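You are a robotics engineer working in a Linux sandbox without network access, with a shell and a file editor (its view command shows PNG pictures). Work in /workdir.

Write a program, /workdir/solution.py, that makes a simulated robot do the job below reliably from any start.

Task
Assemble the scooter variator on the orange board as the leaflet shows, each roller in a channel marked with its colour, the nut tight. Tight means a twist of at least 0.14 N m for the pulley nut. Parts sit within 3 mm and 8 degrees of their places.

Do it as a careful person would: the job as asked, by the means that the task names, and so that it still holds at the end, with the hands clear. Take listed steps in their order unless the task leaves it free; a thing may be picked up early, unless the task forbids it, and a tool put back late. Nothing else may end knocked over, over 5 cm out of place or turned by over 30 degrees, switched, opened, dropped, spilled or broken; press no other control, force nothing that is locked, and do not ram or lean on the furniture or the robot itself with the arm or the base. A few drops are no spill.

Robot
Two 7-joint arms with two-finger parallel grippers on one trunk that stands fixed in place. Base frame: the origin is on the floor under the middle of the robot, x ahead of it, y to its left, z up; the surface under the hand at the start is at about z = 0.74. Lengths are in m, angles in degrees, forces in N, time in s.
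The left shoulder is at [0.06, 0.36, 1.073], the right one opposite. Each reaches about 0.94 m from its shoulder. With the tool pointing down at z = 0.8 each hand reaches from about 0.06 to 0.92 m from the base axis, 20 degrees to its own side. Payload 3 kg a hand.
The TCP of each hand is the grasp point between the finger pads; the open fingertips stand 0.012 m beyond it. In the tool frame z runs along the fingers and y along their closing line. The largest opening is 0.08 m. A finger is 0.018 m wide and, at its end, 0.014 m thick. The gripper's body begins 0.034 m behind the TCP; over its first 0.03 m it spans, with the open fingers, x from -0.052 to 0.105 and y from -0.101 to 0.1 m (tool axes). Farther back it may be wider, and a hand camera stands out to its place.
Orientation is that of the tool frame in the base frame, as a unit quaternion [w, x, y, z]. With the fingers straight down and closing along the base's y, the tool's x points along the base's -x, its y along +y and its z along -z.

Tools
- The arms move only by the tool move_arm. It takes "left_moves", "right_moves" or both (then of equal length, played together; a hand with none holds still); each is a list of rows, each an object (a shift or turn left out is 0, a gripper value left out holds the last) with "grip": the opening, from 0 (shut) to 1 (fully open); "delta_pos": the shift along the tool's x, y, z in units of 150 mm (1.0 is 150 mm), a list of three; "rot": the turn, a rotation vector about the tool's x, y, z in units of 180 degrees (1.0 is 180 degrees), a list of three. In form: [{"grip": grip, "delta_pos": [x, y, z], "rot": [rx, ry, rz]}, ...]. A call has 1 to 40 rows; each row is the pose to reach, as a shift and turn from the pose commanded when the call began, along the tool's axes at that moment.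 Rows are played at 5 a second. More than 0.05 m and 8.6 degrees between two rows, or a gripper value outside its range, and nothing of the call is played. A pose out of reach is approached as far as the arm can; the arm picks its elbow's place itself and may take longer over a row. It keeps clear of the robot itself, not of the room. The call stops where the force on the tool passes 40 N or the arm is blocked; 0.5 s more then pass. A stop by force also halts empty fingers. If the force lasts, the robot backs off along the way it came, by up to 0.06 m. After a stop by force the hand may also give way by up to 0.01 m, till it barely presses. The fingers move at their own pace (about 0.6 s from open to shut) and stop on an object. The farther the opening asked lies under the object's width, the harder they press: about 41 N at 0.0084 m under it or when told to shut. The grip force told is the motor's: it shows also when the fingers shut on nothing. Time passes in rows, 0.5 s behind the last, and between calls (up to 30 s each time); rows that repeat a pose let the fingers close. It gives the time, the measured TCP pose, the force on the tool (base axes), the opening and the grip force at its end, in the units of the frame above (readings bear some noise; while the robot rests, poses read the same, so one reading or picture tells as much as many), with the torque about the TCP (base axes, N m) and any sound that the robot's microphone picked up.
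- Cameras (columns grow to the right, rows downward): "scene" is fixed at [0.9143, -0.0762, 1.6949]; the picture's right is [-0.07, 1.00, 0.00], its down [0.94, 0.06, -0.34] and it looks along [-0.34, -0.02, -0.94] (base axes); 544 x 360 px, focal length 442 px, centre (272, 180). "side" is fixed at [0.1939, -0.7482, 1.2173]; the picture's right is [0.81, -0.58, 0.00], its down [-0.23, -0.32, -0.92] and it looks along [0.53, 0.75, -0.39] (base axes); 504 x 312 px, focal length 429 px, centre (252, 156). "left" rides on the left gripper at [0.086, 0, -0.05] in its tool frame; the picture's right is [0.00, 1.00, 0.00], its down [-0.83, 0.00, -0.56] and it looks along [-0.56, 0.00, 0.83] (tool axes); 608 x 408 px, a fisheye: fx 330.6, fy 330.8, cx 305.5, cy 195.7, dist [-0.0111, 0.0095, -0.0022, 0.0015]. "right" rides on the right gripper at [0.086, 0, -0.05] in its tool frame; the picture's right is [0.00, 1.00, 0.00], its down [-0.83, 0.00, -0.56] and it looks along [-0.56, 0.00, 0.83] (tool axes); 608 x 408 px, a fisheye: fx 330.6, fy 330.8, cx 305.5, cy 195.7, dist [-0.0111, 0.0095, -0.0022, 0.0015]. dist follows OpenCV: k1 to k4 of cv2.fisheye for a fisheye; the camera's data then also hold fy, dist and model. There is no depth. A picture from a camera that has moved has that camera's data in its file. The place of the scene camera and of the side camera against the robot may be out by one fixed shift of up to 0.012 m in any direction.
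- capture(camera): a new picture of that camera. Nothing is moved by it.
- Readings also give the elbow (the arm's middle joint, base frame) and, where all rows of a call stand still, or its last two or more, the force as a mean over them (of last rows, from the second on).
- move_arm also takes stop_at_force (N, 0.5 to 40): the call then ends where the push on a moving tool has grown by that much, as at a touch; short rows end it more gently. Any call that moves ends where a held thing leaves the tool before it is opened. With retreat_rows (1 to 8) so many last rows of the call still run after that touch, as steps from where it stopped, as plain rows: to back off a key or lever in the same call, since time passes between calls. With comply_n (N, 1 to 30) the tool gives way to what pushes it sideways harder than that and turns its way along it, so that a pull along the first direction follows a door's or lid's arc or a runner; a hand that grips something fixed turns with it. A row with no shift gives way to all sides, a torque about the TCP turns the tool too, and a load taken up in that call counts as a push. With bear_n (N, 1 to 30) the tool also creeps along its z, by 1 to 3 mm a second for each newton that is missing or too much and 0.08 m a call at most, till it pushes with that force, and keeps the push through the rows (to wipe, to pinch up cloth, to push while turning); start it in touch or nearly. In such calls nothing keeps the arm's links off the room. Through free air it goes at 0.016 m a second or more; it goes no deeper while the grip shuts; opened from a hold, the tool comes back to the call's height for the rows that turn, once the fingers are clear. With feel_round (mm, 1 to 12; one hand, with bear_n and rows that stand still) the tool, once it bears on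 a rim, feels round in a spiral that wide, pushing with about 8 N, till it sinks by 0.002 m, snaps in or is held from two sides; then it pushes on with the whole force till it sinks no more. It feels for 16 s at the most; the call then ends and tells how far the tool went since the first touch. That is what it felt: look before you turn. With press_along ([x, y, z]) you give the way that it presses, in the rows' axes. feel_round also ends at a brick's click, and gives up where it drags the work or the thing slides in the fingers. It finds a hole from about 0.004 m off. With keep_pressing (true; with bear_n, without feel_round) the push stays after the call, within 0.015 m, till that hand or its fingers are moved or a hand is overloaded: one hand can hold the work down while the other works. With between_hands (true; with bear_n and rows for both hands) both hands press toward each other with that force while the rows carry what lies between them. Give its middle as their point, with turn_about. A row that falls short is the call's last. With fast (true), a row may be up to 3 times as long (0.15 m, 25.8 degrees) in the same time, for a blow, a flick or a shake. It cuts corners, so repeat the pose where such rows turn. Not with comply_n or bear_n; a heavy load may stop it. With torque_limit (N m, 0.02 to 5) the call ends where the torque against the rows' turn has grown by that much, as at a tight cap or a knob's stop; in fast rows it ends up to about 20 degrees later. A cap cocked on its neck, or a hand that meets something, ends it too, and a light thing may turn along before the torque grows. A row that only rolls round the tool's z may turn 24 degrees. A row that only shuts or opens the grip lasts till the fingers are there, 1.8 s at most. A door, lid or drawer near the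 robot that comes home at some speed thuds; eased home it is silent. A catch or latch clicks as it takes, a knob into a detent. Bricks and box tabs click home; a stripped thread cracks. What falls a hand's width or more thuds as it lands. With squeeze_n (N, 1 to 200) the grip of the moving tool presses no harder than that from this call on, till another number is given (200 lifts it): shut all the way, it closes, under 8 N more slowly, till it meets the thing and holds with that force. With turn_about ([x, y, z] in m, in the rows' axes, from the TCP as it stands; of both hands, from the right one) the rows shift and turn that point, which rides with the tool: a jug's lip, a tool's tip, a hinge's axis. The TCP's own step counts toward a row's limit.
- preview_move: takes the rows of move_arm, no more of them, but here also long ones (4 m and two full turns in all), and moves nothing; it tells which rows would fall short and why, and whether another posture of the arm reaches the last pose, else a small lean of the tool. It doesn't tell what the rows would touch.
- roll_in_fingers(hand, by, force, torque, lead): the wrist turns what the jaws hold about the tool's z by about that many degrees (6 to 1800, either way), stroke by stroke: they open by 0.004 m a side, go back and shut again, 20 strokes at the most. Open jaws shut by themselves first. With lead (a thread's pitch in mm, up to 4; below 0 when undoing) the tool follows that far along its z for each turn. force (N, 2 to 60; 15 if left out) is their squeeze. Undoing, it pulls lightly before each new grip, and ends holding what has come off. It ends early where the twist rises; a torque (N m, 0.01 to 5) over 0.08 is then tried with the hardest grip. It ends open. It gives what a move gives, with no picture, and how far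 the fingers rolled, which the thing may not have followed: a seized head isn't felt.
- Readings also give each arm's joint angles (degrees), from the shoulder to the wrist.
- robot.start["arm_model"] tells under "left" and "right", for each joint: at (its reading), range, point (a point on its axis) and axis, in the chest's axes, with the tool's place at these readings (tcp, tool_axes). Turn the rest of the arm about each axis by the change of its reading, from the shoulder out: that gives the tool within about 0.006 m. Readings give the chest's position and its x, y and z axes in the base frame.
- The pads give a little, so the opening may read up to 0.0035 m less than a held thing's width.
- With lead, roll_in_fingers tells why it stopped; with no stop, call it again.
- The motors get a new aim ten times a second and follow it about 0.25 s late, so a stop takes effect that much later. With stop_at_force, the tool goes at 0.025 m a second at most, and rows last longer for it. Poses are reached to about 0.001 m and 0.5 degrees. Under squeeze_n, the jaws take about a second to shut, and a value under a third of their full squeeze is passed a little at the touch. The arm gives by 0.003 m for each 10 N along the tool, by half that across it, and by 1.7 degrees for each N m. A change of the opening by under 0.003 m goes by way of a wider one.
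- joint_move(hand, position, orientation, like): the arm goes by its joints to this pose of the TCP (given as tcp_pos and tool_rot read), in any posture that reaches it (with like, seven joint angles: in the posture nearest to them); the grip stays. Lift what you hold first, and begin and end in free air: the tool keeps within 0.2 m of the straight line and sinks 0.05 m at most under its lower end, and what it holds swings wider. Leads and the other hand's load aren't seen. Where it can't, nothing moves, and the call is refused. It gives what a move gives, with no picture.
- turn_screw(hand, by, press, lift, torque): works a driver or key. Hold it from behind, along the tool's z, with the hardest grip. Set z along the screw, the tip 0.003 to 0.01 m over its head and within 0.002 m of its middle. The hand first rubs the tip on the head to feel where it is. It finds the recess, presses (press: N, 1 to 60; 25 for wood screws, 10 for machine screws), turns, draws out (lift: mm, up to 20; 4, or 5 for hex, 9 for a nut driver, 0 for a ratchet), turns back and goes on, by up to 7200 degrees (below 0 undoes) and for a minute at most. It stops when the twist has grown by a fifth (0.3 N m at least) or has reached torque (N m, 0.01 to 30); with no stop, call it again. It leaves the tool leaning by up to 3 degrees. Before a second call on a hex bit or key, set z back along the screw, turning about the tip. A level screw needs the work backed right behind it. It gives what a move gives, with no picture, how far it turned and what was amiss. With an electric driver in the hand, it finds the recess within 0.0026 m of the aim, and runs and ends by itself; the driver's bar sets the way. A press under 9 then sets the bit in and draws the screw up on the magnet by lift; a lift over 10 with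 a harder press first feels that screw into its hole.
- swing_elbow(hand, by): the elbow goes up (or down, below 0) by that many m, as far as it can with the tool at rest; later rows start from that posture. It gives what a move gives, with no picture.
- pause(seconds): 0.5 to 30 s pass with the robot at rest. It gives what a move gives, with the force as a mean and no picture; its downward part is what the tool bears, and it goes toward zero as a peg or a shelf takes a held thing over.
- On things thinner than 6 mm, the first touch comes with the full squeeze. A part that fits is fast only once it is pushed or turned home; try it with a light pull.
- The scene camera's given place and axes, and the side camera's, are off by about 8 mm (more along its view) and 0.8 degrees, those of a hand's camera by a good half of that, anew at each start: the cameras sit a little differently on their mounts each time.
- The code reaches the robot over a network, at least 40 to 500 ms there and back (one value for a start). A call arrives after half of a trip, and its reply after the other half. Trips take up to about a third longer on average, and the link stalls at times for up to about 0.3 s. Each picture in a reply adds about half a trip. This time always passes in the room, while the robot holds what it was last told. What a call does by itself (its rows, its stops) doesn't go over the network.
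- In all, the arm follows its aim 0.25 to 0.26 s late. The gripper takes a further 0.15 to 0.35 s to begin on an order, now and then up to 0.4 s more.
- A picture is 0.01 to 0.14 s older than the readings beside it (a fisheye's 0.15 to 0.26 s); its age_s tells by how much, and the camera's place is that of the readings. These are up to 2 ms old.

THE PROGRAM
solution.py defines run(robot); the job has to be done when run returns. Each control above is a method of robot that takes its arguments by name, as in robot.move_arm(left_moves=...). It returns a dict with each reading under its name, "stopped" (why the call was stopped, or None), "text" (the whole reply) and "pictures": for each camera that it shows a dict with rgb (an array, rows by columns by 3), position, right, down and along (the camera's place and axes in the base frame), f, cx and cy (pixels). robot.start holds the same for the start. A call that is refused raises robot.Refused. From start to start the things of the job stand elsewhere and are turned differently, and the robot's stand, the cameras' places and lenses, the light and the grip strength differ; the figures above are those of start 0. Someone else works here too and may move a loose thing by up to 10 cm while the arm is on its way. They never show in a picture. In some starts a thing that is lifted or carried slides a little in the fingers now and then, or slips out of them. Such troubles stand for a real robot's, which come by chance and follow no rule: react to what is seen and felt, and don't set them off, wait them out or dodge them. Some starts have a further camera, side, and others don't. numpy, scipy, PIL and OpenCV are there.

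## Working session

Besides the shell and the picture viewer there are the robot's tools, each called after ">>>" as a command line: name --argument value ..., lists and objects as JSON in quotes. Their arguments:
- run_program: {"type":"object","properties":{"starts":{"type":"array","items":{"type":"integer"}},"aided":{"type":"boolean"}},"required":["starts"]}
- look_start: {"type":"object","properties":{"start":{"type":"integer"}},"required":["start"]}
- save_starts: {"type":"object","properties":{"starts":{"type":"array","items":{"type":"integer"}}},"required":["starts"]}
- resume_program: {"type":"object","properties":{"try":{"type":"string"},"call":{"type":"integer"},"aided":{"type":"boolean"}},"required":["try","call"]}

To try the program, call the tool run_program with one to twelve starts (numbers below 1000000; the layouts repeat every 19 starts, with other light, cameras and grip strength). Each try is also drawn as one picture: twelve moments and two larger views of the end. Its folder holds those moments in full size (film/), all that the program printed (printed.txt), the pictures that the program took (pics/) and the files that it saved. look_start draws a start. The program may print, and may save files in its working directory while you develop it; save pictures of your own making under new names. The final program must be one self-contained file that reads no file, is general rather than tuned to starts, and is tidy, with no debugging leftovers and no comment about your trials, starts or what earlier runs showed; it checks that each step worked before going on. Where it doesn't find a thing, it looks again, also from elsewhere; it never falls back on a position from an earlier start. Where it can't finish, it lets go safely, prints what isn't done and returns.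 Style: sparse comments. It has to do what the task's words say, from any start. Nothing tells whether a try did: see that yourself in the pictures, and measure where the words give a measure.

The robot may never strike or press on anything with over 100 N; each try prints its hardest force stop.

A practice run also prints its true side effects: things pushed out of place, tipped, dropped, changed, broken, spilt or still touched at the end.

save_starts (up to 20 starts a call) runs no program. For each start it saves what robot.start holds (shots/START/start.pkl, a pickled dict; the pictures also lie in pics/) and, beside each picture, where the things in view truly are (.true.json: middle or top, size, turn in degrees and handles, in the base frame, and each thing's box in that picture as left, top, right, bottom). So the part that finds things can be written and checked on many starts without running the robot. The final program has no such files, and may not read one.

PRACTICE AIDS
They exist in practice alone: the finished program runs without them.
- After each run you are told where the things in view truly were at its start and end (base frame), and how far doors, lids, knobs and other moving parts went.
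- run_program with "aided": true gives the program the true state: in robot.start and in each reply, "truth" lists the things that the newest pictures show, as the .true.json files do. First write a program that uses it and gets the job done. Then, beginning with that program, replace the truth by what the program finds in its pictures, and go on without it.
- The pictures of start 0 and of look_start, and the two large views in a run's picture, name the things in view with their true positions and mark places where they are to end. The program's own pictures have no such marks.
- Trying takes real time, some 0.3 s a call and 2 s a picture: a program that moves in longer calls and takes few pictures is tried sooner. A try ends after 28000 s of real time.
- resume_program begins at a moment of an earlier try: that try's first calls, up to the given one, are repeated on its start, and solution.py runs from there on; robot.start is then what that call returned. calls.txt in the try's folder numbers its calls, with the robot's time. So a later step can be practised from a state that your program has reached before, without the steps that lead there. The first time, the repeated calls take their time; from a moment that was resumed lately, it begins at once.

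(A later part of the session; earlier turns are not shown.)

```bash
cd /workdir; cat dev/src/9_job.py
```

```text
# ---------------------------------------------------------------- the job

PITCH = 1.5 * MM
# The twist asked of each roll (N m); the later ones allow for a weak grip.
TORQUES = (0.21,) * 6 + (0.175,) * 4
GIVES = 0, 8, 16, 24, 30, 38


def squared(held, plan):
    """A part's pose in the tool's frame, once the closing fingers have centred it and turned it square."""
    R = swing(held[:3, :3] @ plan.closing, Y) @ held[:3, :3]
    return frame(R, (held[0, 3], inverse(plan.grip)[1, 3], held[2, 3]))


class Job(Bench):
    # ---- taking a part

    def plan(self, parts, seats, arms):
        """The best plan that takes one of the parts to a seat, or failing that, to a free spot."""
        terrains = [(part, self.terrain(without=part)) for part in parts]
        plans = [seating_plan(arm, part, terrain, self.pulley, seats) for part, terrain in terrains for arm in arms if seats]
        if not any(plans):
            plans = [staging_plan(arm, part, terrain) for part, terrain in terrains for arm in arms]
        return min(filter(None, plans), key=lambda plan: plan.cost + distance(plan.arm.pose, plan.part.pose), default=None)

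    def corner(self, part, arms, gives=GIVES):
        """A plan for a part that no plain grip reaches; if need be, the hand brushes the clutter."""
        arm = min(arms, key=lambda arm: np.linalg.norm(part.place - arm.shoulder))
        for give in gives:
            plan = corner_plan(arm, part, self.terrain(without=part, give=give))
            if plan and plan.room > 2.5 * MM:
                return plan
        return None

    def choose(self, seats):
        """A plan for the next part of this step, or for a neighbour that is in its way."""
        parts = [part for part in self.loose if part.kind is seats[0].kind]
        plan = self.plan(parts, seats, self.arms)
        for part in parts:
            plan = plan or self.corner(part, self.arms, gives=GIVES[:1])
        for part, other in sorted(product(parts, self.loose), key=lambda pair: distance(pair[0].pose, pair[1].pose)):
            if other not in parts and distance(part.pose, other.pose) < 0.07 + other.shape.radius:
                plan = plan or self.plan([other], [], self.arms)
        for part in parts:
            plan = plan or self.corner(part, self.arms, gives=GIVES[1:])
        if not plan:
            self.doubt(parts[0], "lies where there is no room to grip it")
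        return plan

    def doubt(self, part, reason):
        self.loose.remove(part)
        self.phantoms.append(part)
        raise Trouble(f"the {part.kind.name} {reason}", part.place)

    def refit(self, part, views):
        others = self.bodies(without=part)
        fit = refine(part.shape, part.pose, views, others)
        for tilted in (False, True):
            if fit.quality < CERTAIN:
                fit = max(fit, identify(part.kind, part.place, views, others, tilted), key=lambda f: f.evidence)
        latest = refine(part.shape, fit.pose, views[-1:], others, widths=(1.5,), spread=LOOSE / 100)
        if fit.quality < LIKELY or latest.count > 20 and latest.quality < 0.33:
            self.doubt(part, "isn't where it was")
        part.pose = part.kind.tidy(part.kind.like(fit.pose, part.pose))

    def hover(self, plan, seats):
        """Looks at the part from the side and from over the grip, and plans anew till the two agree."""
        arm, part, views = plan.arm, plan.part, []
        for _ in range(3):
            expected, before = part.pose @ plan.grip, part.pose
            over = shifted(expected, 0.045 * Z)
            eye = (over @ arm.mount)[:3, 3]
            blind = Terrain(self.clutter, []).shades(part.place, eye)
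            if not views:
                views.append(self.glance(arm, part.place, [] if blind else [eye], near=over))
            if blind:
                views += self.glances(part.place, 1, views, near=over)
            else:
                self.travel(arm, over, plan.opening)
                views.append(arm.look())
            self.refit(part, views)
            if plan.room is not None and distance(part.pose, before) < 2.5 * MM and twist_between(part.pose, before) < 7:
                plan.grip = inverse(part.pose) @ shifted(expected, (part.pose - before)[:3, 3])
                return plan
            plan = self.plan([part], seats if part.kind is seats[0].kind else [], [arm]) or self.corner(part, [arm])
            if not plan:
                break
            if distance(part.pose @ plan.grip, expected) < 0.015 and twist_between(part.pose @ plan.grip, expected) < 18:
                return plan
        raise Trouble(f"there is no room to grip the {part.kind.name}")

    def straddle(self, plan):
        """Brings the open fingers down round the part."""
        arm, part = plan.arm, plan.part
        tool = part.pose @ plan.grip
        top = apply(part.pose, part.shape.sparse_cloud)[:, 2].max()
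        above = shifted(tool, (top + 3 * MM - apply(tool, finger_cloud(round(plan.opening / MM)))[:, 2].min()) * Z)
        if distance(arm.aim, shifted(tool, 0.045 * Z)) > 0.016 or twist_between(arm.aim, tool) > 19:
            self.travel(arm, shifted(tool, 0.045 * Z), plan.opening)
        arm.mind_elbow(tool, self.terrain())
        arm.go([shifted(tool, 0.045 * Z), above], gap=plan.opening, **({} if plan.room is None else {"stop_at_force": 10}))
        arm.align(above, within=(1, np.clip((plan.opening - plan.width) / MM / 8, 0.4, 1), 1.5))
        stopped = arm.slide((tool - arm.pose)[2, 3] * Z, step=3 * MM, stop_at_force=5)
        if stopped and distance(arm.pose, tool) > 2.5 * MM:
            arm.failures.append(tool)
            raise Trouble(f"the fingers met something beside the {part.kind.name}", part.place)
        if not stopped:
            arm.align(tool, within=(0.9, 1, 0.6))

    def take(self, plan):
        arm, part = plan.arm, plan.part
        arm.grip(0)
        if abs(arm.gap - plan.width) > 7 * MM:
            arm.grip(plan.opening)
            arm.failures.append(arm.aim)
            self.doubt(part, "wasn't between the fingers")
        arm.load = Part(part.kind, squared(inverse(arm.pose) @ part.pose, plan))
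        arm.regrip = plan.room is not None
        self.loose.remove(part)
        arm.go([shifted(arm.aim, 0.02 * Z)], step=0.01)

    # ---- putting it in place

    def check_load(self, arm, view):
        """Corrects the held part's pose by the view, and tells whether it has slid in the fingers."""
        load, others = arm.load, self.bodies()
        held = view.tool @ load.pose
        options = dict(axes=view.tool[:3, :3], spread=np.array([0.2 * MM, 0.03 * MM, MM, 0.002, 0.02, 0.002]))
        fit = refine(load.shape, held, [view], others, **options)
        if fit.quality < CERTAIN:
            slides = [view.tool @ frame(turn(Y, tilt), (x * MM, 0, z * MM) + load.pose[:3, 3]) @ frame(load.pose[:3, :3])
                      for x, z, tilt in product((-4, 0, 4), (-3, 0, 3, 6), (-20, -10, 0, 10, 20))]
            other = best_fit(load.shape, slides, [view], others, **dict(options, spread=options["spread"] * (5, 1, 2, 1, 4, 1)))
            if other.quality > max(fit.quality + 0.15, CERTAIN) and other.count > 0.7 * fit.count:
                fit = other
        if fit.quality < LIKELY:
            return False
        load.pose = inverse(view.tool) @ fit.pose
        return distance(fit.pose, held) > 1.5 * MM or twist_between(fit.pose, held) > 4

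    def deliver(self, arm, seats):
        load, seat = arm.load, None
        centred = load.kind is not PULLEY_NUT or abs(load.place[0]) < 1.8 * MM
        if load.kind is seats[0].kind and centred and not arm.regrip:
            _, goal, seat = delivery(arm, load.kind, inverse(load.pose), arm.gap, self.pulley, seats, self.terrain())
        if seat:
            self.put(arm, seat, goal)
        else:
            self.stage(arm)

    def put(self, arm, seat, goal):
        kind = seat.kind

        def tool_at(height, outward=0.0, aside=0.0):
            """The tool's pose with the part so far over its seat, outward of it, and to the side, round the shaft."""
            pose = shifted(goal, height * Z + outward * unit(goal[:3, 3] * (1, 1, 0)))
            return self.pulley @ frame(turn(Z, np.degrees(aside / 0.045))) @ pose @ inverse(arm.load.pose)

        def height():
            return (arm.pose - tool_at(0))[:3, 3] @ self.pulley[:3, 2]

        terrain = self.terrain()
        entry = next(h for h in np.arange(release_height(tool_at(0), arm.gap, terrain) + 3 * MM, 0.3, MM / 2)
                     if terrain.room(apply(tool_at(h) @ arm.load.pose, kind.shape.sparse_cloud), 3) > 2 * MM)
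        inward = -1.5 * MM * (kind is SLIDE_GUIDE)
        for aside in np.array([0, 0, 0.7, -0.7, 1.4, -1.4]) * MM:
            self.travel(arm, tool_at(entry + 12 * MM))
            view = arm.look()
            slid = self.check_load(arm, view)
            if not self.refit_pulley(view):
                before = self.pulley
                self.find_pulley_again()
                if distance(before, self.pulley) > 4 * MM:
                    return
                self.travel(arm, tool_at(entry + 12 * MM))
            if slid:
                return
            arm.align(tool_at(entry, inward, aside), within=kind.within)
            if kind is PULLEY_NUT:
                return self.start_nut(arm, seat)
            up = self.pulley[:3, 2]
            release = release_height(tool_at(0), arm.gap, self.terrain())
            release += 4 * MM if kind is DRIVE_SLEEVE else -MM if release < MM else 0
            stages = [(3.5 * MM, inward), (3.5 * MM, 0.3 * MM)] if inward else []
            path = [tool_at(*stage, aside) for stage in stages + [(release, 0.3 * MM * bool(inward))]]
            bias = (arm.aim - tool_at(entry, inward, aside))[:3, 3]
            arm.follow([shifted(pose, bias - up * (bias @ up)) for pose in path], step=2.5 * MM, stop_at_force=6)
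            for size in (1, 1.4, 1.8, 2.2) * (kind in (DRIVE_SLEEVE, RAMP_PLATE, THICK_WASHER)):
                if height() > kind.drop:
                    self.coax(arm, size)
            if height() < kind.drop + np.clip(release + 1.2 * MM - kind.drop, 0, 2 * MM):
                if height() < release - 0.5 * MM:
                    arm.slide((release - height()) * up)
                break
            arm.go([tool_at(entry + 12 * MM)], step=0.01)
        else:
            arm.regrip = True
            raise Trouble(f"the {kind.name} jams over its seat")
        self.let_go(arm, up)
        self.confirm(arm, seat)

    def confirm(self, arm, seat):
        place, views = (self.pulley @ seat.pose)[:3, 3], [arm.look()]
        self.refit_pulley(views[0])
        seat.filled = self.is_seated(seat, views)
        if not seat.filled:
            views += self.glances(place, 1, views, reach=0.14, tilts=(15, 30))
            seat.filled = self.is_seated(seat, views)
        if not seat.filled:
            raise Trouble(f"the {seat.kind.name} isn't seen in its seat", place)

    def coax(self, arm, size):
        """Bears lightly on a part that has caught on an edge, and works it about on the shaft."""
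        held = inverse(self.pulley) @ arm.aim
        poses = [self.pulley @ frame(turn(Z, 1.2 * size * np.sin(a)), 0.6 * size * MM * np.sin([2 * a, 3 * a, 0])) @ held
                 for a in np.linspace(0, 2 * np.pi, 19)]
        arm.follow(poses, bear_n=4, press_along=(-held[2, :3]).tolist())

    def start_nut(self, arm, seat):
        arm.slide(-0.014 * self.pulley[:3, 2], step=2 * MM, stop_at_force=4)
        for size in (0.8, 1.2, 1.6, 0):
            height = (inverse(self.pulley) @ arm.pose @ arm.load.pose)[2, 3]
            if height < SHAFT_TOP + 2.5 * MM:
                arm.load = None
                return self.screw_down(arm, seat, height)
            if size:
                self.coax(arm, size)
        raise Trouble("the nut doesn't sit on the shaft's tip")

    def screw_down(self, arm, seat, height):
        """Rolls the nut down from that height till it is tight, and keeps the fingers on it as it goes."""
        up, home = self.pulley[:3, 2], seat.pose[2, 3]
        for torque in TORQUES:
            rolled, self.nut_tight = arm.roll(720, np.clip((height - home) / 2, 0.2 * MM, PITCH) / MM, torque)
            height = max(home, height - PITCH * rolled / 360)
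            if self.nut_tight:
                break
            R = swing(arm.aim[:3, 2], -up) @ arm.aim[:3, :3]
            arm.align(frame(R, apply(self.pulley, (height - 3.8 * MM + FINGERTIP) * Z)), within=0.7)
        self.let_go(arm, up)
        self.confirm(arm, seat)

    def let_go(self, arm, up=Z):
        arm.load, arm.regrip = None, False
        arm.grip(arm.gap + SLACK + 1.5 * MM)
        arm.go([shifted(arm.aim, 0.015 * up)], step=0.008)
        arm.go([shifted(arm.aim, 0.035 * up)], gap=0.06)

    def stage(self, arm):
        """Puts the held part down on a free spot."""
        load, terrain = arm.load, self.terrain()
        place = free_spot(terrain, arm.aim[:3, 3])
        _, goal = set_down(arm, load.kind, inverse(load.pose), arm.gap, place, terrain)
        tool = arm.twisted(place + 0.05 * Z, 0) if goal is None else goal @ inverse(load.pose)
        tool = shifted(tool, -terrain.clearance(tool, arm.gap, 1, load) * Z * (goal is None))
        self.travel(arm, shifted(tool, 0.04 * Z))
        arm.follow([tool], step=5 * MM, stop_at_force=4)
        if arm.pose[2, 3] > tool[2, 3] + 4 * MM:
            low, high = cells(place - 0.03), cells(place + 0.03)
            self.clutter[low[0]:high[0], low[1]:high[1]] = place[2] + (arm.pose - tool)[2, 3]
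            raise Trouble(f"something lies where the {load.kind.name} was to be put down")
        self.loose.append(Part(load.kind, arm.pose @ load.pose))
        self.let_go(arm)

    # ---- the whole of it

    def back_off(self):
        for arm in self.arms:
            if arm.pose[2, 3] < TABLE + 0.15:
                arm.follow([shifted(arm.aim, 0.03 * Z)], step=0.01)

    def fetch(self, seats):
        plan = self.hover(self.choose(seats), seats)
        self.straddle(plan)
        local = inverse(self.pulley) @ plan.part.pose
        if plan.part.kind is PULLEY_NUT and np.hypot(*local[:2, 3]) < 2.5 * MM:
            self.loose.remove(plan.part)
            self.screw_down(plan.arm, seats[0], local[2, 3])
        else:
            self.take(plan)

    def advance(self, seats, trouble):
        """Does the next thing toward filling these seats."""
        if trouble:
            self.back_off()
        holder = next((arm for arm in self.arms if arm.load), None)
        if holder:
            self.deliver(holder, seats)
        elif seats and trouble and trouble.place is not None:
            self.look_around(trouble.place, seats)
        elif seats and any(part.kind is seats[0].kind for part in self.loose):
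            self.fetch(seats)
        else:
            self.survey()
            if seats and seats[0].kind in self.missing():
                self.search_pulley(seats[0].kind, self.inspect(seats))

    def persist(self, done, step=()):
        trouble = None
        for _ in range(14 + 8 * len(step)):
            if done():
                return
            try:
                self.advance([seat for seat in step if not seat.filled], trouble)
                trouble = None
            except Trouble as error:
                print(f"{error}; trying again")
                trouble = error
        if not done():
            raise Stuck(trouble or "a step keeps going wrong")

    def assemble(self):
        self.persist(lambda: self.steps)
        for step in self.steps:
            self.persist(lambda: all(seat.filled for seat in step), step)

    def finish(self):
        """Empties the hands and takes them clear."""
        for arm in self.arms:
            with suppress(Trouble):
                if arm.load:
                    self.stage(arm)
            with suppress(Trouble):
                if arm.load:
                    arm.slide(-0.3 * Z, stop_at_force=4)
                    self.let_go(arm)
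            with suppress(Trouble):
                self.park(arm)


def run(robot):
    job = Job(robot)
    try:
        job.assemble()
        print("the variator is assembled and the nut is tight")
    except Exception as reason:
        undone = Counter(seat.kind.name for seat in job.seats if not seat.filled)
        print(f"not finished ({reason}); not fitted: {dict(undone) or 'any part'}")
    job.finish()
```

```bash
cd /workdir; cat dev/src/8_bench.py dev/src/7_plans.py
```

```text
# ---------------------------------------------------------------- the bench

# The camera's x, y and z and the hand's tilt, for the left arm; the second and third pair serve for stereo.
SURVEY = ((0.42, 0.10, 1.05, 20), (0.42, 0.36, 1.05, 20), (0.66, 0.42, 1.10, 10), (0.66, 0.34, 1.10, 10),
          (0.58, 0.14, 1.09, -10), (0.58, 0.06, 1.09, -10), (0.62, 0.10, 1.05, 20))
SURVEY_SHIFTS = 0, 0.03, -0.03, 0.06, 0.015, -0.015, 0.045
# The wrist's twist and the hand's tilt.
CALIBRATION = ((-120, 20), (-45, -22), (45, 25), (120, -10), (100, 20), (15, -22), (-60, 22), (-105, -12),
               (-15, 28), (60, -20), (120, 8), (0, 0), (-120, 0), (-45, -22), (45, 25))
TALLEST_PART = TABLE + 0.058
# Parts that show a level circle: its radius and its height over the table.
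DISCS = ((RAMP_PLATE, 58.5, 19), (RAMP_PLATE, 58.5, 3), (DRIVE_SLEEVE, 10, 56), (DRIVE_SLEEVE, 10, 44),
         (PULLEY_NUT, 7.5, 22.7), (PULLEY_NUT, 7.5, 10.7))


class Lead:
    """A place that may hold a part."""

    def __init__(self, place, promise):
        self.place, self.promise, self.looks = place, promise, 0


class Bench:
    """What stands where, and the ways to find out."""

    def __init__(self, robot):
        self.arms = [Arm(robot, side) for side in ("left", "right")]
        self.ground = self.clutter = np.full(FLOOR_PLAN.shape, TABLE, np.float32)
        self.pulley = self.board = None
        self.loose, self.steps, self.phantoms = [], [], []
        self.surveys = 0
        self.nut_tight = False

    @property
    def seats(self):
        return [seat for step in self.steps for seat in step]

    def missing(self):
        known = self.loose + [arm.load for arm in self.arms if arm.load]
        return Counter(seat.kind for seat in self.seats if not seat.filled) - Counter(part.kind for part in known)

    def bodies(self, without=None):
        fixed = [Body(shape, pose) for shape, pose in ((PULLEY, self.pulley), (BOARD, self.board)) if pose is not None]
        seated = [Part(seat.kind, self.pulley @ seat.pose) for seat in self.seats if seat.filled]
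        return fixed + seated + [part for part in self.loose if part is not without]

    def landscape(self, give):
        """The heights of all but the parts, with the clutter (cloth, mostly) taken as so many mm smaller than it looks."""
        return np.maximum(self.ground, cv2.erode(self.clutter, np.ones((2 * give + 1,) * 2)))

    def terrain(self, without=None, floor=0.0, give=0):
        return Terrain(self.landscape(give), self.bodies(without), floor)

    def support(self):
        """What a loose part may lie on."""
        return Terrain(self.landscape(22), [Body(STAND, self.pulley), Body(BOARD, self.board)] + self.loose)

    def add(self, part):
        """Notes a loose part, and takes its blurred image out of the background."""
        if all(distance(part.pose, body.pose) > (0.012 if body.shape is part.shape else 0.005) for body in self.bodies()):
            self.loose.append(part)
            points = apply(part.pose, part.shape.sparse_cloud)
            low, high = cells(points.min(0) - 0.02), cells(points.max(0) + 0.02)
            patch = self.clutter[low[0]:high[0], low[1]:high[1]]
            patch[patch < points[:, 2].max() + 0.008] = TABLE

    def distrust(self, part):
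        """How much better a fit must be where earlier ones came to nothing."""
        return 0.08 * min(2, sum(covers([phantom], part.place) for phantom in self.phantoms))

    # ---- moving about

    def park(self, arm):
        arm.follow(route(arm, arm.rest, arm.gap, self.terrain(floor=TALLEST_PART)))
        if arm.cramped:
            arm.straighten()

    def travel(self, arm, target, gap=None):
        for other in self.arms:
            if other is not arm and distance(other.pose, other.rest) > 0.03:
                self.park(other)
        if arm.cramped and not arm.load and distance(arm.pose, target) > 0.1:
            self.park(arm)
        floor = TALLEST_PART if not arm.load and np.linalg.norm((target - arm.aim)[:2, 3]) > 0.08 else 0.0
        terrain, widest = self.terrain(floor=floor), max(arm.gap, gap or 0)
        arm.mind_elbow(target, terrain)
        way = route(arm, target, widest, terrain)
        options = dict(gap=gap, step=0.016 if arm.load else 0.045)
        if terrain.room(apply(target, HAND_CLOUD), 10) < 0:
            arm.go(way[:-1], **options)
            way, options = way[-1:], dict(options, stop_at_force=10)
        arm.go(way, **options)

    def arm_for(self, place):
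        """The arm that holds something, or else the nearer one, with a preference for the one at work."""
        return min(self.arms, key=lambda arm: np.linalg.norm(place - arm.shoulder) - 9 * bool(arm.load)
                   - 0.1 * (distance(arm.pose, arm.rest) > 0.03))

    def glance(self, arm, place, earlier=(), **options):
        target = viewpoint(arm, place, self.terrain(floor=TALLEST_PART), earlier, **options)
        self.travel(arm, target, None if arm.load else 0)
        return arm.look()

    def glances(self, place, count, known=(), **options):
        """So many new views of the place from different sides, as far as they can be had."""
        views, arm = [], self.arm_for(place)
        for _ in range(count):
            try:
                views.append(self.glance(arm, place, [view.eye for view in [*known, *views]], **options))
            except Trouble as trouble:
                if trouble.place is not None:
                    raise
        return views

    # ---- the pulley

    @property
    def hub(self):
        return apply(self.pulley, 0.085 * Z)

    def set_pulley(self, pose):
        """Of the three poses that differ only in the stand, takes the one nearest to the last."""
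        if self.pulley is not None:
            pose = min((pose @ frame(turn(Z, yaw)) for yaw in THIRDS), key=lambda p: twist_between(p, self.pulley))
        self.pulley = pose

    def occluders(self, view):
        held = [Body(arm.load.shape, view.tool @ arm.load.pose) for arm in self.arms if arm.load]
        return [body for body in self.bodies() if body.shape is not PULLEY] + held

    def refit_pulley(self, view):
        """Corrects the pulley's pose by this view, and tells whether it showed the pulley where it was."""
        fit = refine(PULLEY, self.pulley, [view], self.occluders(view), widths=(5, 4, 2.5, 1.5, 1.5),
                     spread=np.array([2 * MM] * 3 + [0.01, 0.01, 0.02]))
        if fit.quality < 0.5 or fit.count < 80:
            return False
        self.pulley = fit.pose
        return True

    def find_pulley_again(self):
        riders = [Rider(seat.kind.shape, seat.pose) for seat in self.seats if seat.filled]
        shape = Shape(PULLEY.solids + riders, [PULLEY.edges], PULLEY.barrels)
        views = []
        for reach in (0.2, 0.28, 0.2, 0.28):
            views.append(self.glance(self.arm_for(self.hub), self.hub, [view.eye for view in views], reach=reach))
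            if self.refit_pulley(views[-1]):
                return
            fit = find_pulley(views[-1:], nearby(self.hub, 0.2), shape)
            if fit.quality > LIKELY:
                self.set_pulley(fit.pose)
        raise Trouble("the pulley can't be made out")

    def calibrate(self, arm):
        """Finds how the arm's camera is mounted, from views of the pulley; returns those views."""
        views, poses = [], []
        for twist, tilt in CALIBRATION:
            try:
                view = self.glance(arm, self.hub, reach=0.19, twists=[twist, twist * 0.8], tilts=[tilt, tilt * 0.6])
            except Trouble:
                continue
            fit = find_pulley([view], nearby(self.hub, 0.16))
            if fit.quality < 0.55:
                continue
            self.set_pulley(fit.pose)
            views, poses = views + [view], poses + [self.pulley]
            while len(views) >= 4:
                mount, pulley, error, doubt = calibrate(arm.mount, views, poses)
                if error < 1.3 and doubt < 0.8 * MM:
                    arm.mount[:], arm.calibrated, self.pulley = mount, True, pulley
                    return views
                if error < 1.3:
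                    break
                views, poses = views[1:], poses[1:]
        raise Trouble(f"the {arm.side} camera's views of the pulley don't agree")

    # ---- the loose parts

    def survey(self):
        """Looks over the whole table afresh, each time from a little elsewhere."""
        if self.surveys == len(SURVEY_SHIFTS):
            raise Stuck("not everything was found on the table")
        views, pairs, shift = [], [], SURVEY_SHIFTS[self.surveys]
        self.surveys += 1
        for arm in self.arms:
            for x, y, z, tilt in SURVEY:
                R = attitude(0, tilt)
                self.travel(arm, frame(R, (x - abs(shift), y * arm.sign + shift, z) - R @ arm.mount[:3, 3]), 0)
                views.append(arm.look())
            pairs += [views[-5:-3][::-arm.sign], views[-3:-1][::-arm.sign]]
        if not self.steps:
            fit = find_pulley(views)
            if fit.quality < 0.25:
                raise Trouble("the pulley wasn't found")
            self.pulley = fit.pose
            self.clutter = background(pairs, self.pulley)
            close = [view for arm in self.arms if not arm.calibrated for view in self.calibrate(arm)]
            if refine(PULLEY, self.pulley, views, widths=(1.5,)).quality < 0.3:
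                raise Trouble("the pulley was moved during the survey")
            self.steps = make_seats(sort_channels(self.pulley, views + close))
            views += close
        else:
            self.find_pulley_again()
        self.board = find_board(views, [Body(PULLEY, self.pulley)]).pose
        leaflet = find_leaflet(views, self.board, [Body(PULLEY, self.pulley)])
        self.ground, self.clutter = fixtures(self.board, leaflet), background(pairs, self.pulley, leaflet)
        self.search(views, WORKSPACE, 40 + 10 * self.surveys)

    def close_views(self, place, views, fresh):
        """Two close views of the place from different sides; new ones are taken if need be, and kept in views."""
        near = [view for view in clearest(views, place, 8, self.bodies()) if np.linalg.norm(view.eye - place) < 0.225]
        known = near[:1] + [view for view in near[1:] if angle(view.eye - place, near[0].eye - place) > 25][:1]
        taken = self.glances(place, 2 if fresh else 2 - len(known), known)
        views += taken
        return (known + taken)[-2:] if len(known + taken) > 1 else clearest(views, place, 2, self.bodies())

    def still_there(self, part, views):
        others = self.bodies(without=part)
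        views = [view for view in clearest(views, part.place, 2, others) if np.linalg.norm(view.eye - part.place) < 0.4]
        fit = refine(part.shape, part.pose, views, others, widths=(2.5, 1.5), spread=LOOSE / 10)
        return fit.count < 40 or fit.quality > 0.38

    def leads(self, views, area, count):
        """Places in the area that may hold a part, each with how well one fits there in these views."""
        others, support = self.bodies(), self.support()
        places = [(place, [kind], 0.38) for kind, radius, height in DISCS if kind in self.missing()
                  for place in find_discs(views, radius * MM, TABLE + height * MM, 4, area)]
        places += [(place, KINDS[1:], 0.48) for place in apply(self.board, HOLDERS)]
        spots = spot(views, self.terrain(), [Body(PULLEY, self.pulley)], self.board, area, count)
        places += [(place, KINDS[1:], 0.34 + 0.14 * 0.94 ** rank) for rank, place in enumerate(spots)]
        leads, likely = [], list(self.loose)
        for place, kinds, promise in places:
            free = np.linalg.norm((place - self.hub)[:2]) > 0.065 and support.under(place, 1) < TALLEST_PART
            if free and inside(area, place) and not covers(likely, place):
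                part, quality = recognise(place, clearest(views, place, 2, others), others, kinds, support)
                leads.append(Lead(part.place if quality > LIKELY else place, max(quality, promise)))
                likely += [part] * bool(quality > CERTAIN)
        return leads

    def search(self, views, area, count):
        """Looks closely at whatever stands out in the area, the likeliest first, till no part is missing."""
        self.loose = [part for part in self.loose if not inside(area, part.place) or self.still_there(part, views)]
        leads = self.leads(views, area, count) if self.missing() else []
        for _ in range(count):
            leads, missing = [lead for lead in leads if not covers(self.loose, lead.place)], self.missing()
            if not leads or not missing:
                break
            lead = max(leads, key=lambda lead: (min(lead.promise, 0.55), -lead.place[1]))
            options = lead.place, self.close_views(lead.place, views, fresh=lead.looks > 0), self.bodies()
            part, quality = recognise(*options, KINDS if RAMP_PLATE in missing else KINDS[1:], self.support())
            if quality < CERTAIN and (lead.looks or len(missing) < 3):
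                tilted = recognise(*options, list(missing), self.support(), tilted=True)
                part, quality = max((part, quality), tilted, key=lambda guess: guess[1])
            if part and quality > (0.5 if lead.looks and part.kind in missing else CERTAIN) + self.distrust(part):
                self.add(part)
            lead.promise, lead.looks = (max(quality, 0.3) + min(lead.promise, CERTAIN)) / 2 - 0.02, lead.looks + 1
            if lead.looks == 2:
                leads.remove(lead)

    def look_around(self, place, seats):
        """Finds out what has changed round the place."""
        kind, middle = seats[0].kind, np.array([*place[:2], BOARD_TOP])
        apart = np.linalg.norm((middle - self.hub)[:2])
        if apart < 0.2:
            self.find_pulley_again()
        over_pulley = self.inspect(seats) if apart < 0.11 and kind in self.missing() else []
        if not over_pulley or kind in self.missing():
            views = self.glances(middle, 3, reach=0.27)
            if views:
                self.search(views, nearby(middle, 0.14), 10)
        self.search_pulley(kind, over_pulley)

    # ---- the seats

    def is_seated(self, seat, views):
        kind, pose, others = seat.kind, self.pulley @ seat.pose, self.bodies()
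        starts = [pose @ frame(turn(Z, yaw)) for yaw in (range(0, 60, 10) if kind is PULLEY_NUT else [0])]
        fit = best_fit(kind.shape, starts, views, others, widths=(3, 2, 1.5), spread=np.array([MM] * 3 + [0.03] * 3))
        return (fit.quality > (0.56 if len(views) == 1 else 0.5) and fit.count > 18 * len(views)
                and distance(fit.pose, pose) < 2.2 * MM and has_colour(kind, fit.pose, views, others)
                and (kind is not PULLEY_NUT or self.nut_tight))

    def inspect(self, seats):
        """Sees whether a missing part is in one of the seats; returns the views of the pulley."""
        views = self.glances(self.hub, 3, tilts=(15, 30))
        for seat in seats:
            if not seat.filled and seat.kind in self.missing() and views:
                seat.filled = self.is_seated(seat, views)
        return views

    def search_pulley(self, kind, views):
        """Looks for a missing part that has come to lie on the pulley."""
        if not views or kind not in self.missing():
            return
        heights = self.pulley[2, 3] + MM * np.array((76, 83, 90, 100) if self.steps[4][0].filled else (51, 58, 65, 72))
        places = [place for place in self.hub + level_shifts(0.05, 0.025) if np.linalg.norm(place - self.hub) < 0.06]
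        others, best, needed = self.bodies(), (None, 0), LIKELY if kind.shape is ROLLER else CERTAIN
        for place, tilted in product(places, (False, True)):
            part, quality = recognise(place, views, others, [kind], tilted=tilted, heights=heights)
            if quality > best[1] and quality > needed + self.distrust(part) and not cuts_into(part, self.pulley, others):
                best = part, quality
        if best[0]:
            self.add(best[0])


# ---------------------------------------------------------------- planning

SLACK = 6 * MM
APPROACHES = ((14 * MM, 4, 0.0), (9 * MM, 2, 0.8), (4.5 * MM, 1, 2.5))


class Plan:
    """A grip on a part: the tool's pose in the part's frame, the width held, and the opening on the way there.
    A grip in a tight corner also has the line of the part along which the fingers end up, and the hand's room."""

    def __init__(self, cost, arm, part, grip, width, opening, closing=None, room=None):
        self.cost, self.arm, self.part, self.grip = cost, arm, part, grip
        self.width, self.opening, self.room = width, opening, room
        self.closing = grip[:3, 1] if closing is None else closing


def pickups(arm, part, terrain, seating):
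    """The grips that the arm can reach without touching anything, with their costs, the plainest first."""
    grips, widths, costs, seats = part.kind.grips
    tools = part.pose @ grips
    costs = costs + arm.strain(tools) + 4 * np.abs(tools[:, 2, 1])
    if distance(arm.aim, part.pose) < 0.09:
        costs += np.minimum(np.linalg.norm(tools[:, :3, :3] - arm.aim[:3, :3], axis=(1, 2)) * 3, 1.5)
    costs[(lean(tools) > 58) | (np.abs(tools[:, 2, 1]) > 0.6) | (seating & ~seats)] = np.inf
    costs[arm.headroom(tools, terrain) < 0] = np.inf
    for k in np.argsort(costs)[:np.isfinite(costs).sum()]:
        if terrain.clearance(tools[k], widths[k] + APPROACHES[-1][0], 1) > 0.6 * MM:
            extra, penalty = next((extra, penalty) for extra, margin, penalty in APPROACHES
                                  if terrain.clearance(tools[k], widths[k] + extra, margin) > 0.6 * MM)
            yield costs[k], penalty, grips[k], widths[k], widths[k] + extra


def release_height(tool, width, terrain):
    """How far over the tool's pose the fingers have room to open."""
    return max(0, 0.5 * MM - min(terrain.clearance(tool, gap, 1) for gap in (width, width + SLACK)))


def delivery(arm, kind, grip, width, pulley, seats, terrain, spare=0.0):
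    """The best way to a seat with that grip: its cost, the part's pose in the seat, and the seat."""
    best = np.inf, None, None
    for seat in seats:
        goals = seat.pose @ kind.symmetries
        tools = pulley @ goals @ grip
        costs = arm.strain(tools) + np.abs(arm.twist(tools)) / 300
        costs[lean(goals @ grip) > kind.steepest] = np.inf
        for k in np.argsort(costs):
            if costs[k] >= best[0]:
                break
            lift = release_height(tools[k], width, terrain)
            if lift < kind.drop - spare and costs[k] + lift / 0.006 < best[0]:
                best = costs[k] + lift / 0.006, goals[k], seat
    return best


def seating_plan(arm, part, terrain, pulley, seats):
    best, known = None, {}
    for cost, penalty, grip, width, opening in pickups(arm, part, terrain, seating=True):
        if best and cost >= best.cost - min(found[0] for found in known.values()) + 1:
            break
        key = np.round(np.append(grip[2], np.hypot(*grip[:2, 3])) if part.kind.round else grip, 4) + 0.0
        if key.tobytes() not in known:
            known[key.tobytes()] = delivery(arm, part.kind, grip, width, pulley, seats, terrain, spare=1.1 * MM)
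        more, _, seat = known[key.tobytes()]
        if seat and (not best or cost + penalty + more < best.cost):
            best = Plan(cost + penalty + more, arm, part, grip, width, opening)
    return best


def free_spot(terrain, near):
    """A level place with room for the hand all round, in easy reach of both arms."""
    spots = grid(span(0.42, 0.66, 0.02), span(-0.3, 0.3, 0.02), [0])
    spots[:, 2] = terrain.under(spots, 1)
    level = terrain.under(spots, 30) - np.min([terrain.under(spots + by, 1) for by in level_shifts(0.03, 0.03)], 0) < MM
    crowded = sum(terrain.under(spots, reach) > spots[:, 2] + height for reach, height in ((60, 0.002), (100, 0.03), (135, 0.03)))
    return spots[np.argmin(np.linalg.norm(spots - near, axis=1) + crowded + 10 * ~level)]


def set_down(arm, kind, grip, width, spot, terrain):
    """The best way to put a part down with that grip: its cost, and the part's pose at the release."""
    tools = np.array([frame(arm.twisted(spot, twist)[:3, :3] @ turn(Y, tilt), spot)
                      for twist in range(-90, 91, 45) for tilt in range(-30, 56, 5)])
    goals = tools @ inverse(grip)
    below = -goals[:, 2, :3]
    askew, unwanted = (np.degrees(np.arccos(np.clip((below @ faces.T).max(1), -1, 1))) for faces in (kind.faces, kind.wanted))
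    costs = arm.strain(tools) / 2 + askew / 10 + 8 * (unwanted > askew + 1)
    costs[(askew > (8 if kind.round or kind is RAMP_PLATE else 30)) | (arm.headroom(tools, terrain) < 0)] = np.inf
    for k in np.argsort(costs)[:np.isfinite(costs).sum()]:
        goal = frame(goals[k, :3, :3], spot)
        goal = shifted(goal, (spot[2] + 0.5 * MM - apply(goal, kind.shape.sparse_cloud)[:, 2].min()) * Z)
        lift = release_height(goal @ grip, width, terrain)
        if lift < 2 * MM:
            return costs[k], shifted(goal, lift * Z)
    return np.inf, None


def staging_plan(arm, part, terrain):
    """For a part that no grip would take to its seat: a way to a free spot, the right way up if it can be."""
    best, spot = None, free_spot(terrain, part.place)
    for cost, penalty, grip, width, opening in islice(pickups(arm, part, terrain, seating=False), 400):
        if best and cost >= best.cost:
            break
        more, goal = set_down(arm, part.kind, grip, width, spot, terrain)
        if goal is not None and (not best or cost + penalty + more < best.cost):
            best = Plan(cost + penalty + more, arm, part, grip, width, opening)
    return best


def slanted_grips(arm, part, hold, genes, terrain, space):
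    """Genes give the lean, the yaw, the side and the depth of grips. Returns their costs, how far they are from
    being possible, the hand's room, the tool's poses, the openings, and the lines that the fingers end up on."""
    R = (Rotation.from_rotvec(genes[:, :3] * (1, 1, 0)) * Rotation.from_rotvec(genes[:, :3] * Z)).as_matrix() @ DOWN
    side, depth = (np.interp(g, (-1, 1), (min(mm), max(mm))) for g, mm in zip(genes.T[3:], (hold.sideways, hold.depths)))
    point = apply(part.pose, hold.points[0])
    tools = np.tile(np.eye(4), (len(R), 1, 1))
    tools[:, :3, :3] = R
    tools[:, :3, 3] = point - R[..., 0] * side[:, None] * MM - R[..., 2] * (FINGERTIP - depth[:, None] * MM)
    closing = R[..., 1] @ part.pose[:3, :3]
    lines = hold.lines[(closing @ hold.lines.T).argmax(1)]
    slant, roll = angle(closing, lines), np.abs(R[:, 2, 1])
    openings = 2 * np.abs((part.shape.sparse_cloud[::2] - hold.points[0]) @ closing.T).max(0) + 7 * MM
    flaws = np.maximum(slant - hold.slant, 0) / 500 + np.maximum(roll - 0.38, 0) / 5 + 0.03 * np.isinf(arm.strain(tools))
    flaws += np.maximum(-arm.headroom(tools, terrain), 0) / 4
    hopeful = np.argsort(flaws)[:2500]
    for gaps in (openings[hopeful, None, None], hold.width):
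        tips = (PADS + np.sign(PADS * Y) * gaps / 2) @ R[hopeful].transpose(0, 2, 1) + tools[hopeful, None, :3, 3]
        flaws[hopeful] += np.maximum((terrain.under(tips, 1) - tips[..., 2]).max(1) + MM, 0)
    rooms = np.full(len(R), -0.1)
    rooms[hopeful] = space.room(apply(tool, NEAR_HAND) for tool in tools[hopeful])
    costs = 5 * flaws / MM - np.interp(rooms / MM, (-100, 4, 9), (-200, 8, 13)) - depth / 4 + np.abs(side) / 6
    return costs + (slant / 20) ** 2 + (roll / 0.25) ** 2, flaws, rooms, tools, openings, lines


def corner_plan(arm, part, terrain):
    """For a part in a tight corner: breeds grips of any yaw and lean toward the one that leaves the hand most room."""
    space, dice, plans = Space(terrain, part.place), np.random.default_rng(len(arm.failures)), []
    for hold in [hold for hold in part.kind.holds if not hold.seats] or part.kind.holds:
        genes = dice.uniform(-1, 1, (15000, 5)) * (0.75, 0.75, np.pi, 1, 1)
        costs, brood = slanted_grips(arm, part, hold, genes, terrain, space)[0], 1
        for generation, kept in enumerate((120, 100, 70, 50, 30, 20, 12, 8, 5, 3)):
            best = costs.reshape(-1, brood).argmin(1) + np.arange(0, len(costs), brood)
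            brood = 600 // kept
            changes = dice.normal(0, 0.78 ** generation, (kept, brood, 5)) * (0.1, 0.1, 0.15, 0.7, 0.7)
            changes[:, 0] = 0
            genes = (genes[best[np.argsort(costs[best])[:kept]], None] + changes).reshape(-1, 5)
            costs, *facts = slanted_grips(arm, part, hold, genes, terrain, space)
        flaw, room, tool, opening, closing = (fact[costs.argmin()] for fact in facts)
        if flaw < 0.3 * MM:
            plans.append(Plan(costs.min(), arm, part, inverse(part.pose) @ tool, hold.width, opening, closing, room))
    return min(plans, key=lambda plan: plan.cost, default=None)


def route(arm, target, gap, terrain):
    """A way to the target that rises no higher than it must; a load stays low for as long as it can."""
    poses = arm.sweep(arm.aim, target)
    if arm.load:
        low = min(arm.aim[2, 3], target[2, 3])
        poses[1:-1] = [shifted(pose, (low - pose[2, 3]) * Z) for pose in poses[1:-1]]
    heights = np.array([pose[2, 3] + max(0, 0.012 - terrain.clearance(pose, gap, 12, arm.load), -arm.headroom(pose, terrain))
                        for pose in poses])
    heights[1:] = np.maximum(heights[1:], heights[:-1])
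    heights[:-1] = np.maximum(heights[1:], heights[:-1])
    heights = np.minimum(np.maximum.accumulate(heights), np.maximum.accumulate(heights[::-1])[::-1])
    return [shifted(pose, (z - pose[2, 3]) * Z) for pose, z in zip(poses, heights)] + [target]


def viewpoint(arm, place, terrain, earlier=(), reach=0.17, near=None, twists=range(-135, 136, 15), tilts=(-25, -12, 0, 15, 30)):
    """A tool pose from which the camera sees the place, from another side than the earlier eyes did."""
    sight = arm.mount[:3, :3] @ turn(X, -18 if arm.load and arm.load.kind is RAMP_PLATE else 0) @ Z
    inward = unit((arm.shoulder - place) * (1, 1, 0))
    tools = np.array([shifted(T, inward * back - T[:3, :3] @ (arm.mount[:3, 3] + sight * reach * farther))
                      for twist, tilt in product(twists, tilts) for T in [arm.twisted(place, twist) @ frame(turn(Y, tilt))]
                      for farther, back in product((1, 1.3, 1.7), (0, 0.04, 0.08))])
    cameras = tools @ arm.mount
    eyes = cameras[:, :3, 3]
    seen = np.einsum("nij,ni->nj", cameras[:, :3, :3], place - eyes)
    costs = arm.strain(tools) + np.linalg.norm(seen, axis=1) / reach * 3 + angle(place - eyes, tools[:, :3, :3] @ sight) / 15
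    costs += np.abs(arm.twist(tools) - arm.twist(arm.aim if near is None else near)) / 90
    costs[np.abs(np.degrees(np.arctan2(seen[:, 1], seen[:, 2])) - 7) > 19] = np.inf
    costs[arm.headroom(tools, terrain) < 0] = np.inf
    for eye in earlier:
        costs += np.maximum(40 - angle(eyes - place, eye - place), 0) / 6
    for k in np.argsort(costs)[:np.isfinite(costs).sum()]:
        if terrain.clearance(tools[k], OPEN, 12, arm.load) > 0.012 and not terrain.shades(place, eyes[k]):
            return tools[k]
    raise Trouble("there is no clear view of the place")
```

```bash
cd /workdir; grep -nE "FORCED DROP|AFTER|TROUBLE|STAGE|CHOOSE|PUT" runs/024_start77/log.txt | cut -c1-220 | head -50
```

```text
106:CHOOSE #123 t=302 cpu=131 yellow roller right at [615.5  72.8 764.3] cost 1.3 width 18.0 open 32.0 lean 0 twist -81
113:PUT #135 t=333 cpu=132 yellow roller [ 0.  31.3 61.5]
117:PUT #138 t=340 cpu=134 yellow roller [ 27.1 -15.7  61.5]
121:PUT #141 t=348 cpu=136 yellow roller [ 0.  31.3 61.5]
129:CHOOSE #154 t=371 cpu=138 yellow roller right at [613.5 130.7 764.1] cost 1.5 width 18.0 open 32.0 lean 2 twist 96
136:PUT #166 t=393 cpu=139 yellow roller [ 27.1 -15.7  61.5]
143:CHOOSE #177 t=411 cpu=139 yellow roller left at [611.5 187.7 764.1] cost 2.0 width 18.0 open 32.0 lean 4 twist 59
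150:PUT #189 t=438 cpu=140 yellow roller [-27.1 -15.7  61.5]
157:CHOOSE #203 t=460 cpu=143 blue roller left at [681.2 191.3 763.9] cost 1.5 width 18.0 open 32.0 lean 2 twist 62
164:PUT #225 t=498 cpu=144 blue roller [-27.1  15.6  61.5]
171:CHOOSE #236 t=516 cpu=145 blue roller right at [683.3 133.3 763.8] cost 2.1 width 18.0 open 32.0 lean 10 twist -81
178:PUT #247 t=546 cpu=145 blue roller [ -0.  -31.3  61.5]
185:CHOOSE #258 t=564 cpu=157 blue roller left at [685.3  75.1 764.3] cost -12.7 width 23.0 open 30.7 lean 15 twist -22
192:STAGE #270 t=604 cpu=157 blue roller
195:CHOOSE #275 t=616 cpu=158 blue roller right at [474.   81.  751.5] cost 1.7 width 18.0 open 32.0 lean 5 twist 54
202:PUT #289 t=648 cpu=159 blue roller [27.1 15.6 61.5]
203:FORCED DROP blue roller [-11.5   6.2 127.2]
204:TROUBLE #292 t=660 cpu=159 the blue roller slipped out of the fingers [725.2 -49.7 896.2]
280:  AFTER missing {'blue roller': 1} [('blue roller', [-28.0, 15.0, 61.0], 90), ('blue roller', [0.0, -31.0, 62.0], 90), ('blue roller', [-140.0, 137.0, 9.0], 0)]
345:CHOOSE #413 t=950 cpu=298 blue roller left at [721.9 133.4 761.9] cost 8.1 width 22.9 open 36.9 lean 2 twist -41
352:STAGE #429 t=1010 cpu=313 blue roller
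354:CHOOSE #434 t=1024 cpu=328 blue roller left at [550.  300.4 750.3] cost 8.1 width 22.9 open 36.9 lean 0 twist -90
361:STAGE #444 t=1068 cpu=339 blue roller
363:CHOOSE #449 t=1078 cpu=357 blue roller left at [549.8 300.1 750.7] cost 8.1 width 22.9 open 36.9 lean 0 twist -90
370:STAGE #460 t=1126 cpu=369 blue roller
372:CHOOSE #465 t=1136 cpu=384 blue roller left at [550.  300.9 750.1] cost 8.1 width 22.9 open 36.9 lean 0 twist -90
379:STAGE #484 t=1191 cpu=397 blue roller
381:CHOOSE #489 t=1200 cpu=417 blue roller left at [550.4 299.8 750.7] cost 8.1 width 22.9 open 36.9 lean 0 twist -90
388:STAGE #499 t=1251 cpu=429 blue roller
391:CHOOSE #504 t=1260 cpu=443 blue roller left at [549.3 299.3 749.6] cost 8.1 width 22.9 open 36.9 lean 0 twist -90
398:STAGE #520 t=1309 cpu=454 blue roller
401:CHOOSE #525 t=1319 cpu=470 blue roller left at [549.8 298.7 749.9] cost 8.1 width 22.9 open 36.9 lean 0 twist -90
408:STAGE #537 t=1368 cpu=483 blue roller
411:CHOOSE #542 t=1378 cpu=501 blue roller left at [549.2 299.6 749.6] cost 8.1 width 22.9 open 36.9 lean 0 twist -90
418:STAGE #553 t=1428 cpu=514 blue roller
421:CHOOSE #558 t=1437 cpu=531 blue roller left at [549.  300.2 749.8] cost 8.1 width 22.9 open 36.9 lean 0 twist -90
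428:STAGE #571 t=1488 cpu=543 blue roller
430:CHOOSE #576 t=1497 cpu=559 blue roller left at [549.3 301.  749.8] cost 8.1 width 22.9 open 36.9 lean 0 twist -90
437:STAGE #587 t=1546 cpu=573 blue roller
440:CHOOSE #592 t=1555 cpu=590 blue roller left at [549.7 301.4 749.4] cost 8.1 width 22.9 open 36.9 lean 0 twist -90
447:STAGE #606 t=1612 cpu=608 blue roller
449:CHOOSE #611 t=1622 cpu=632 blue roller left at [548.7 299.4 750.2] cost 8.1 width 22.9 open 36.9 lean 1 twist -90
456:STAGE #630 t=1691 cpu=650 blue roller
459:CHOOSE #635 t=1701 cpu=671 blue roller left at [550.1 300.6 750.3] cost 8.1 width 22.9 open 36.9 lean 0 twist -90
466:STAGE #645 t=1756 cpu=687 blue roller
468:CHOOSE #650 t=1765 cpu=707 blue roller left at [548.  299.9 749.7] cost 8.1 width 22.9 open 36.9 lean 0 twist -90
475:STAGE #662 t=1821 cpu=723 blue roller
```

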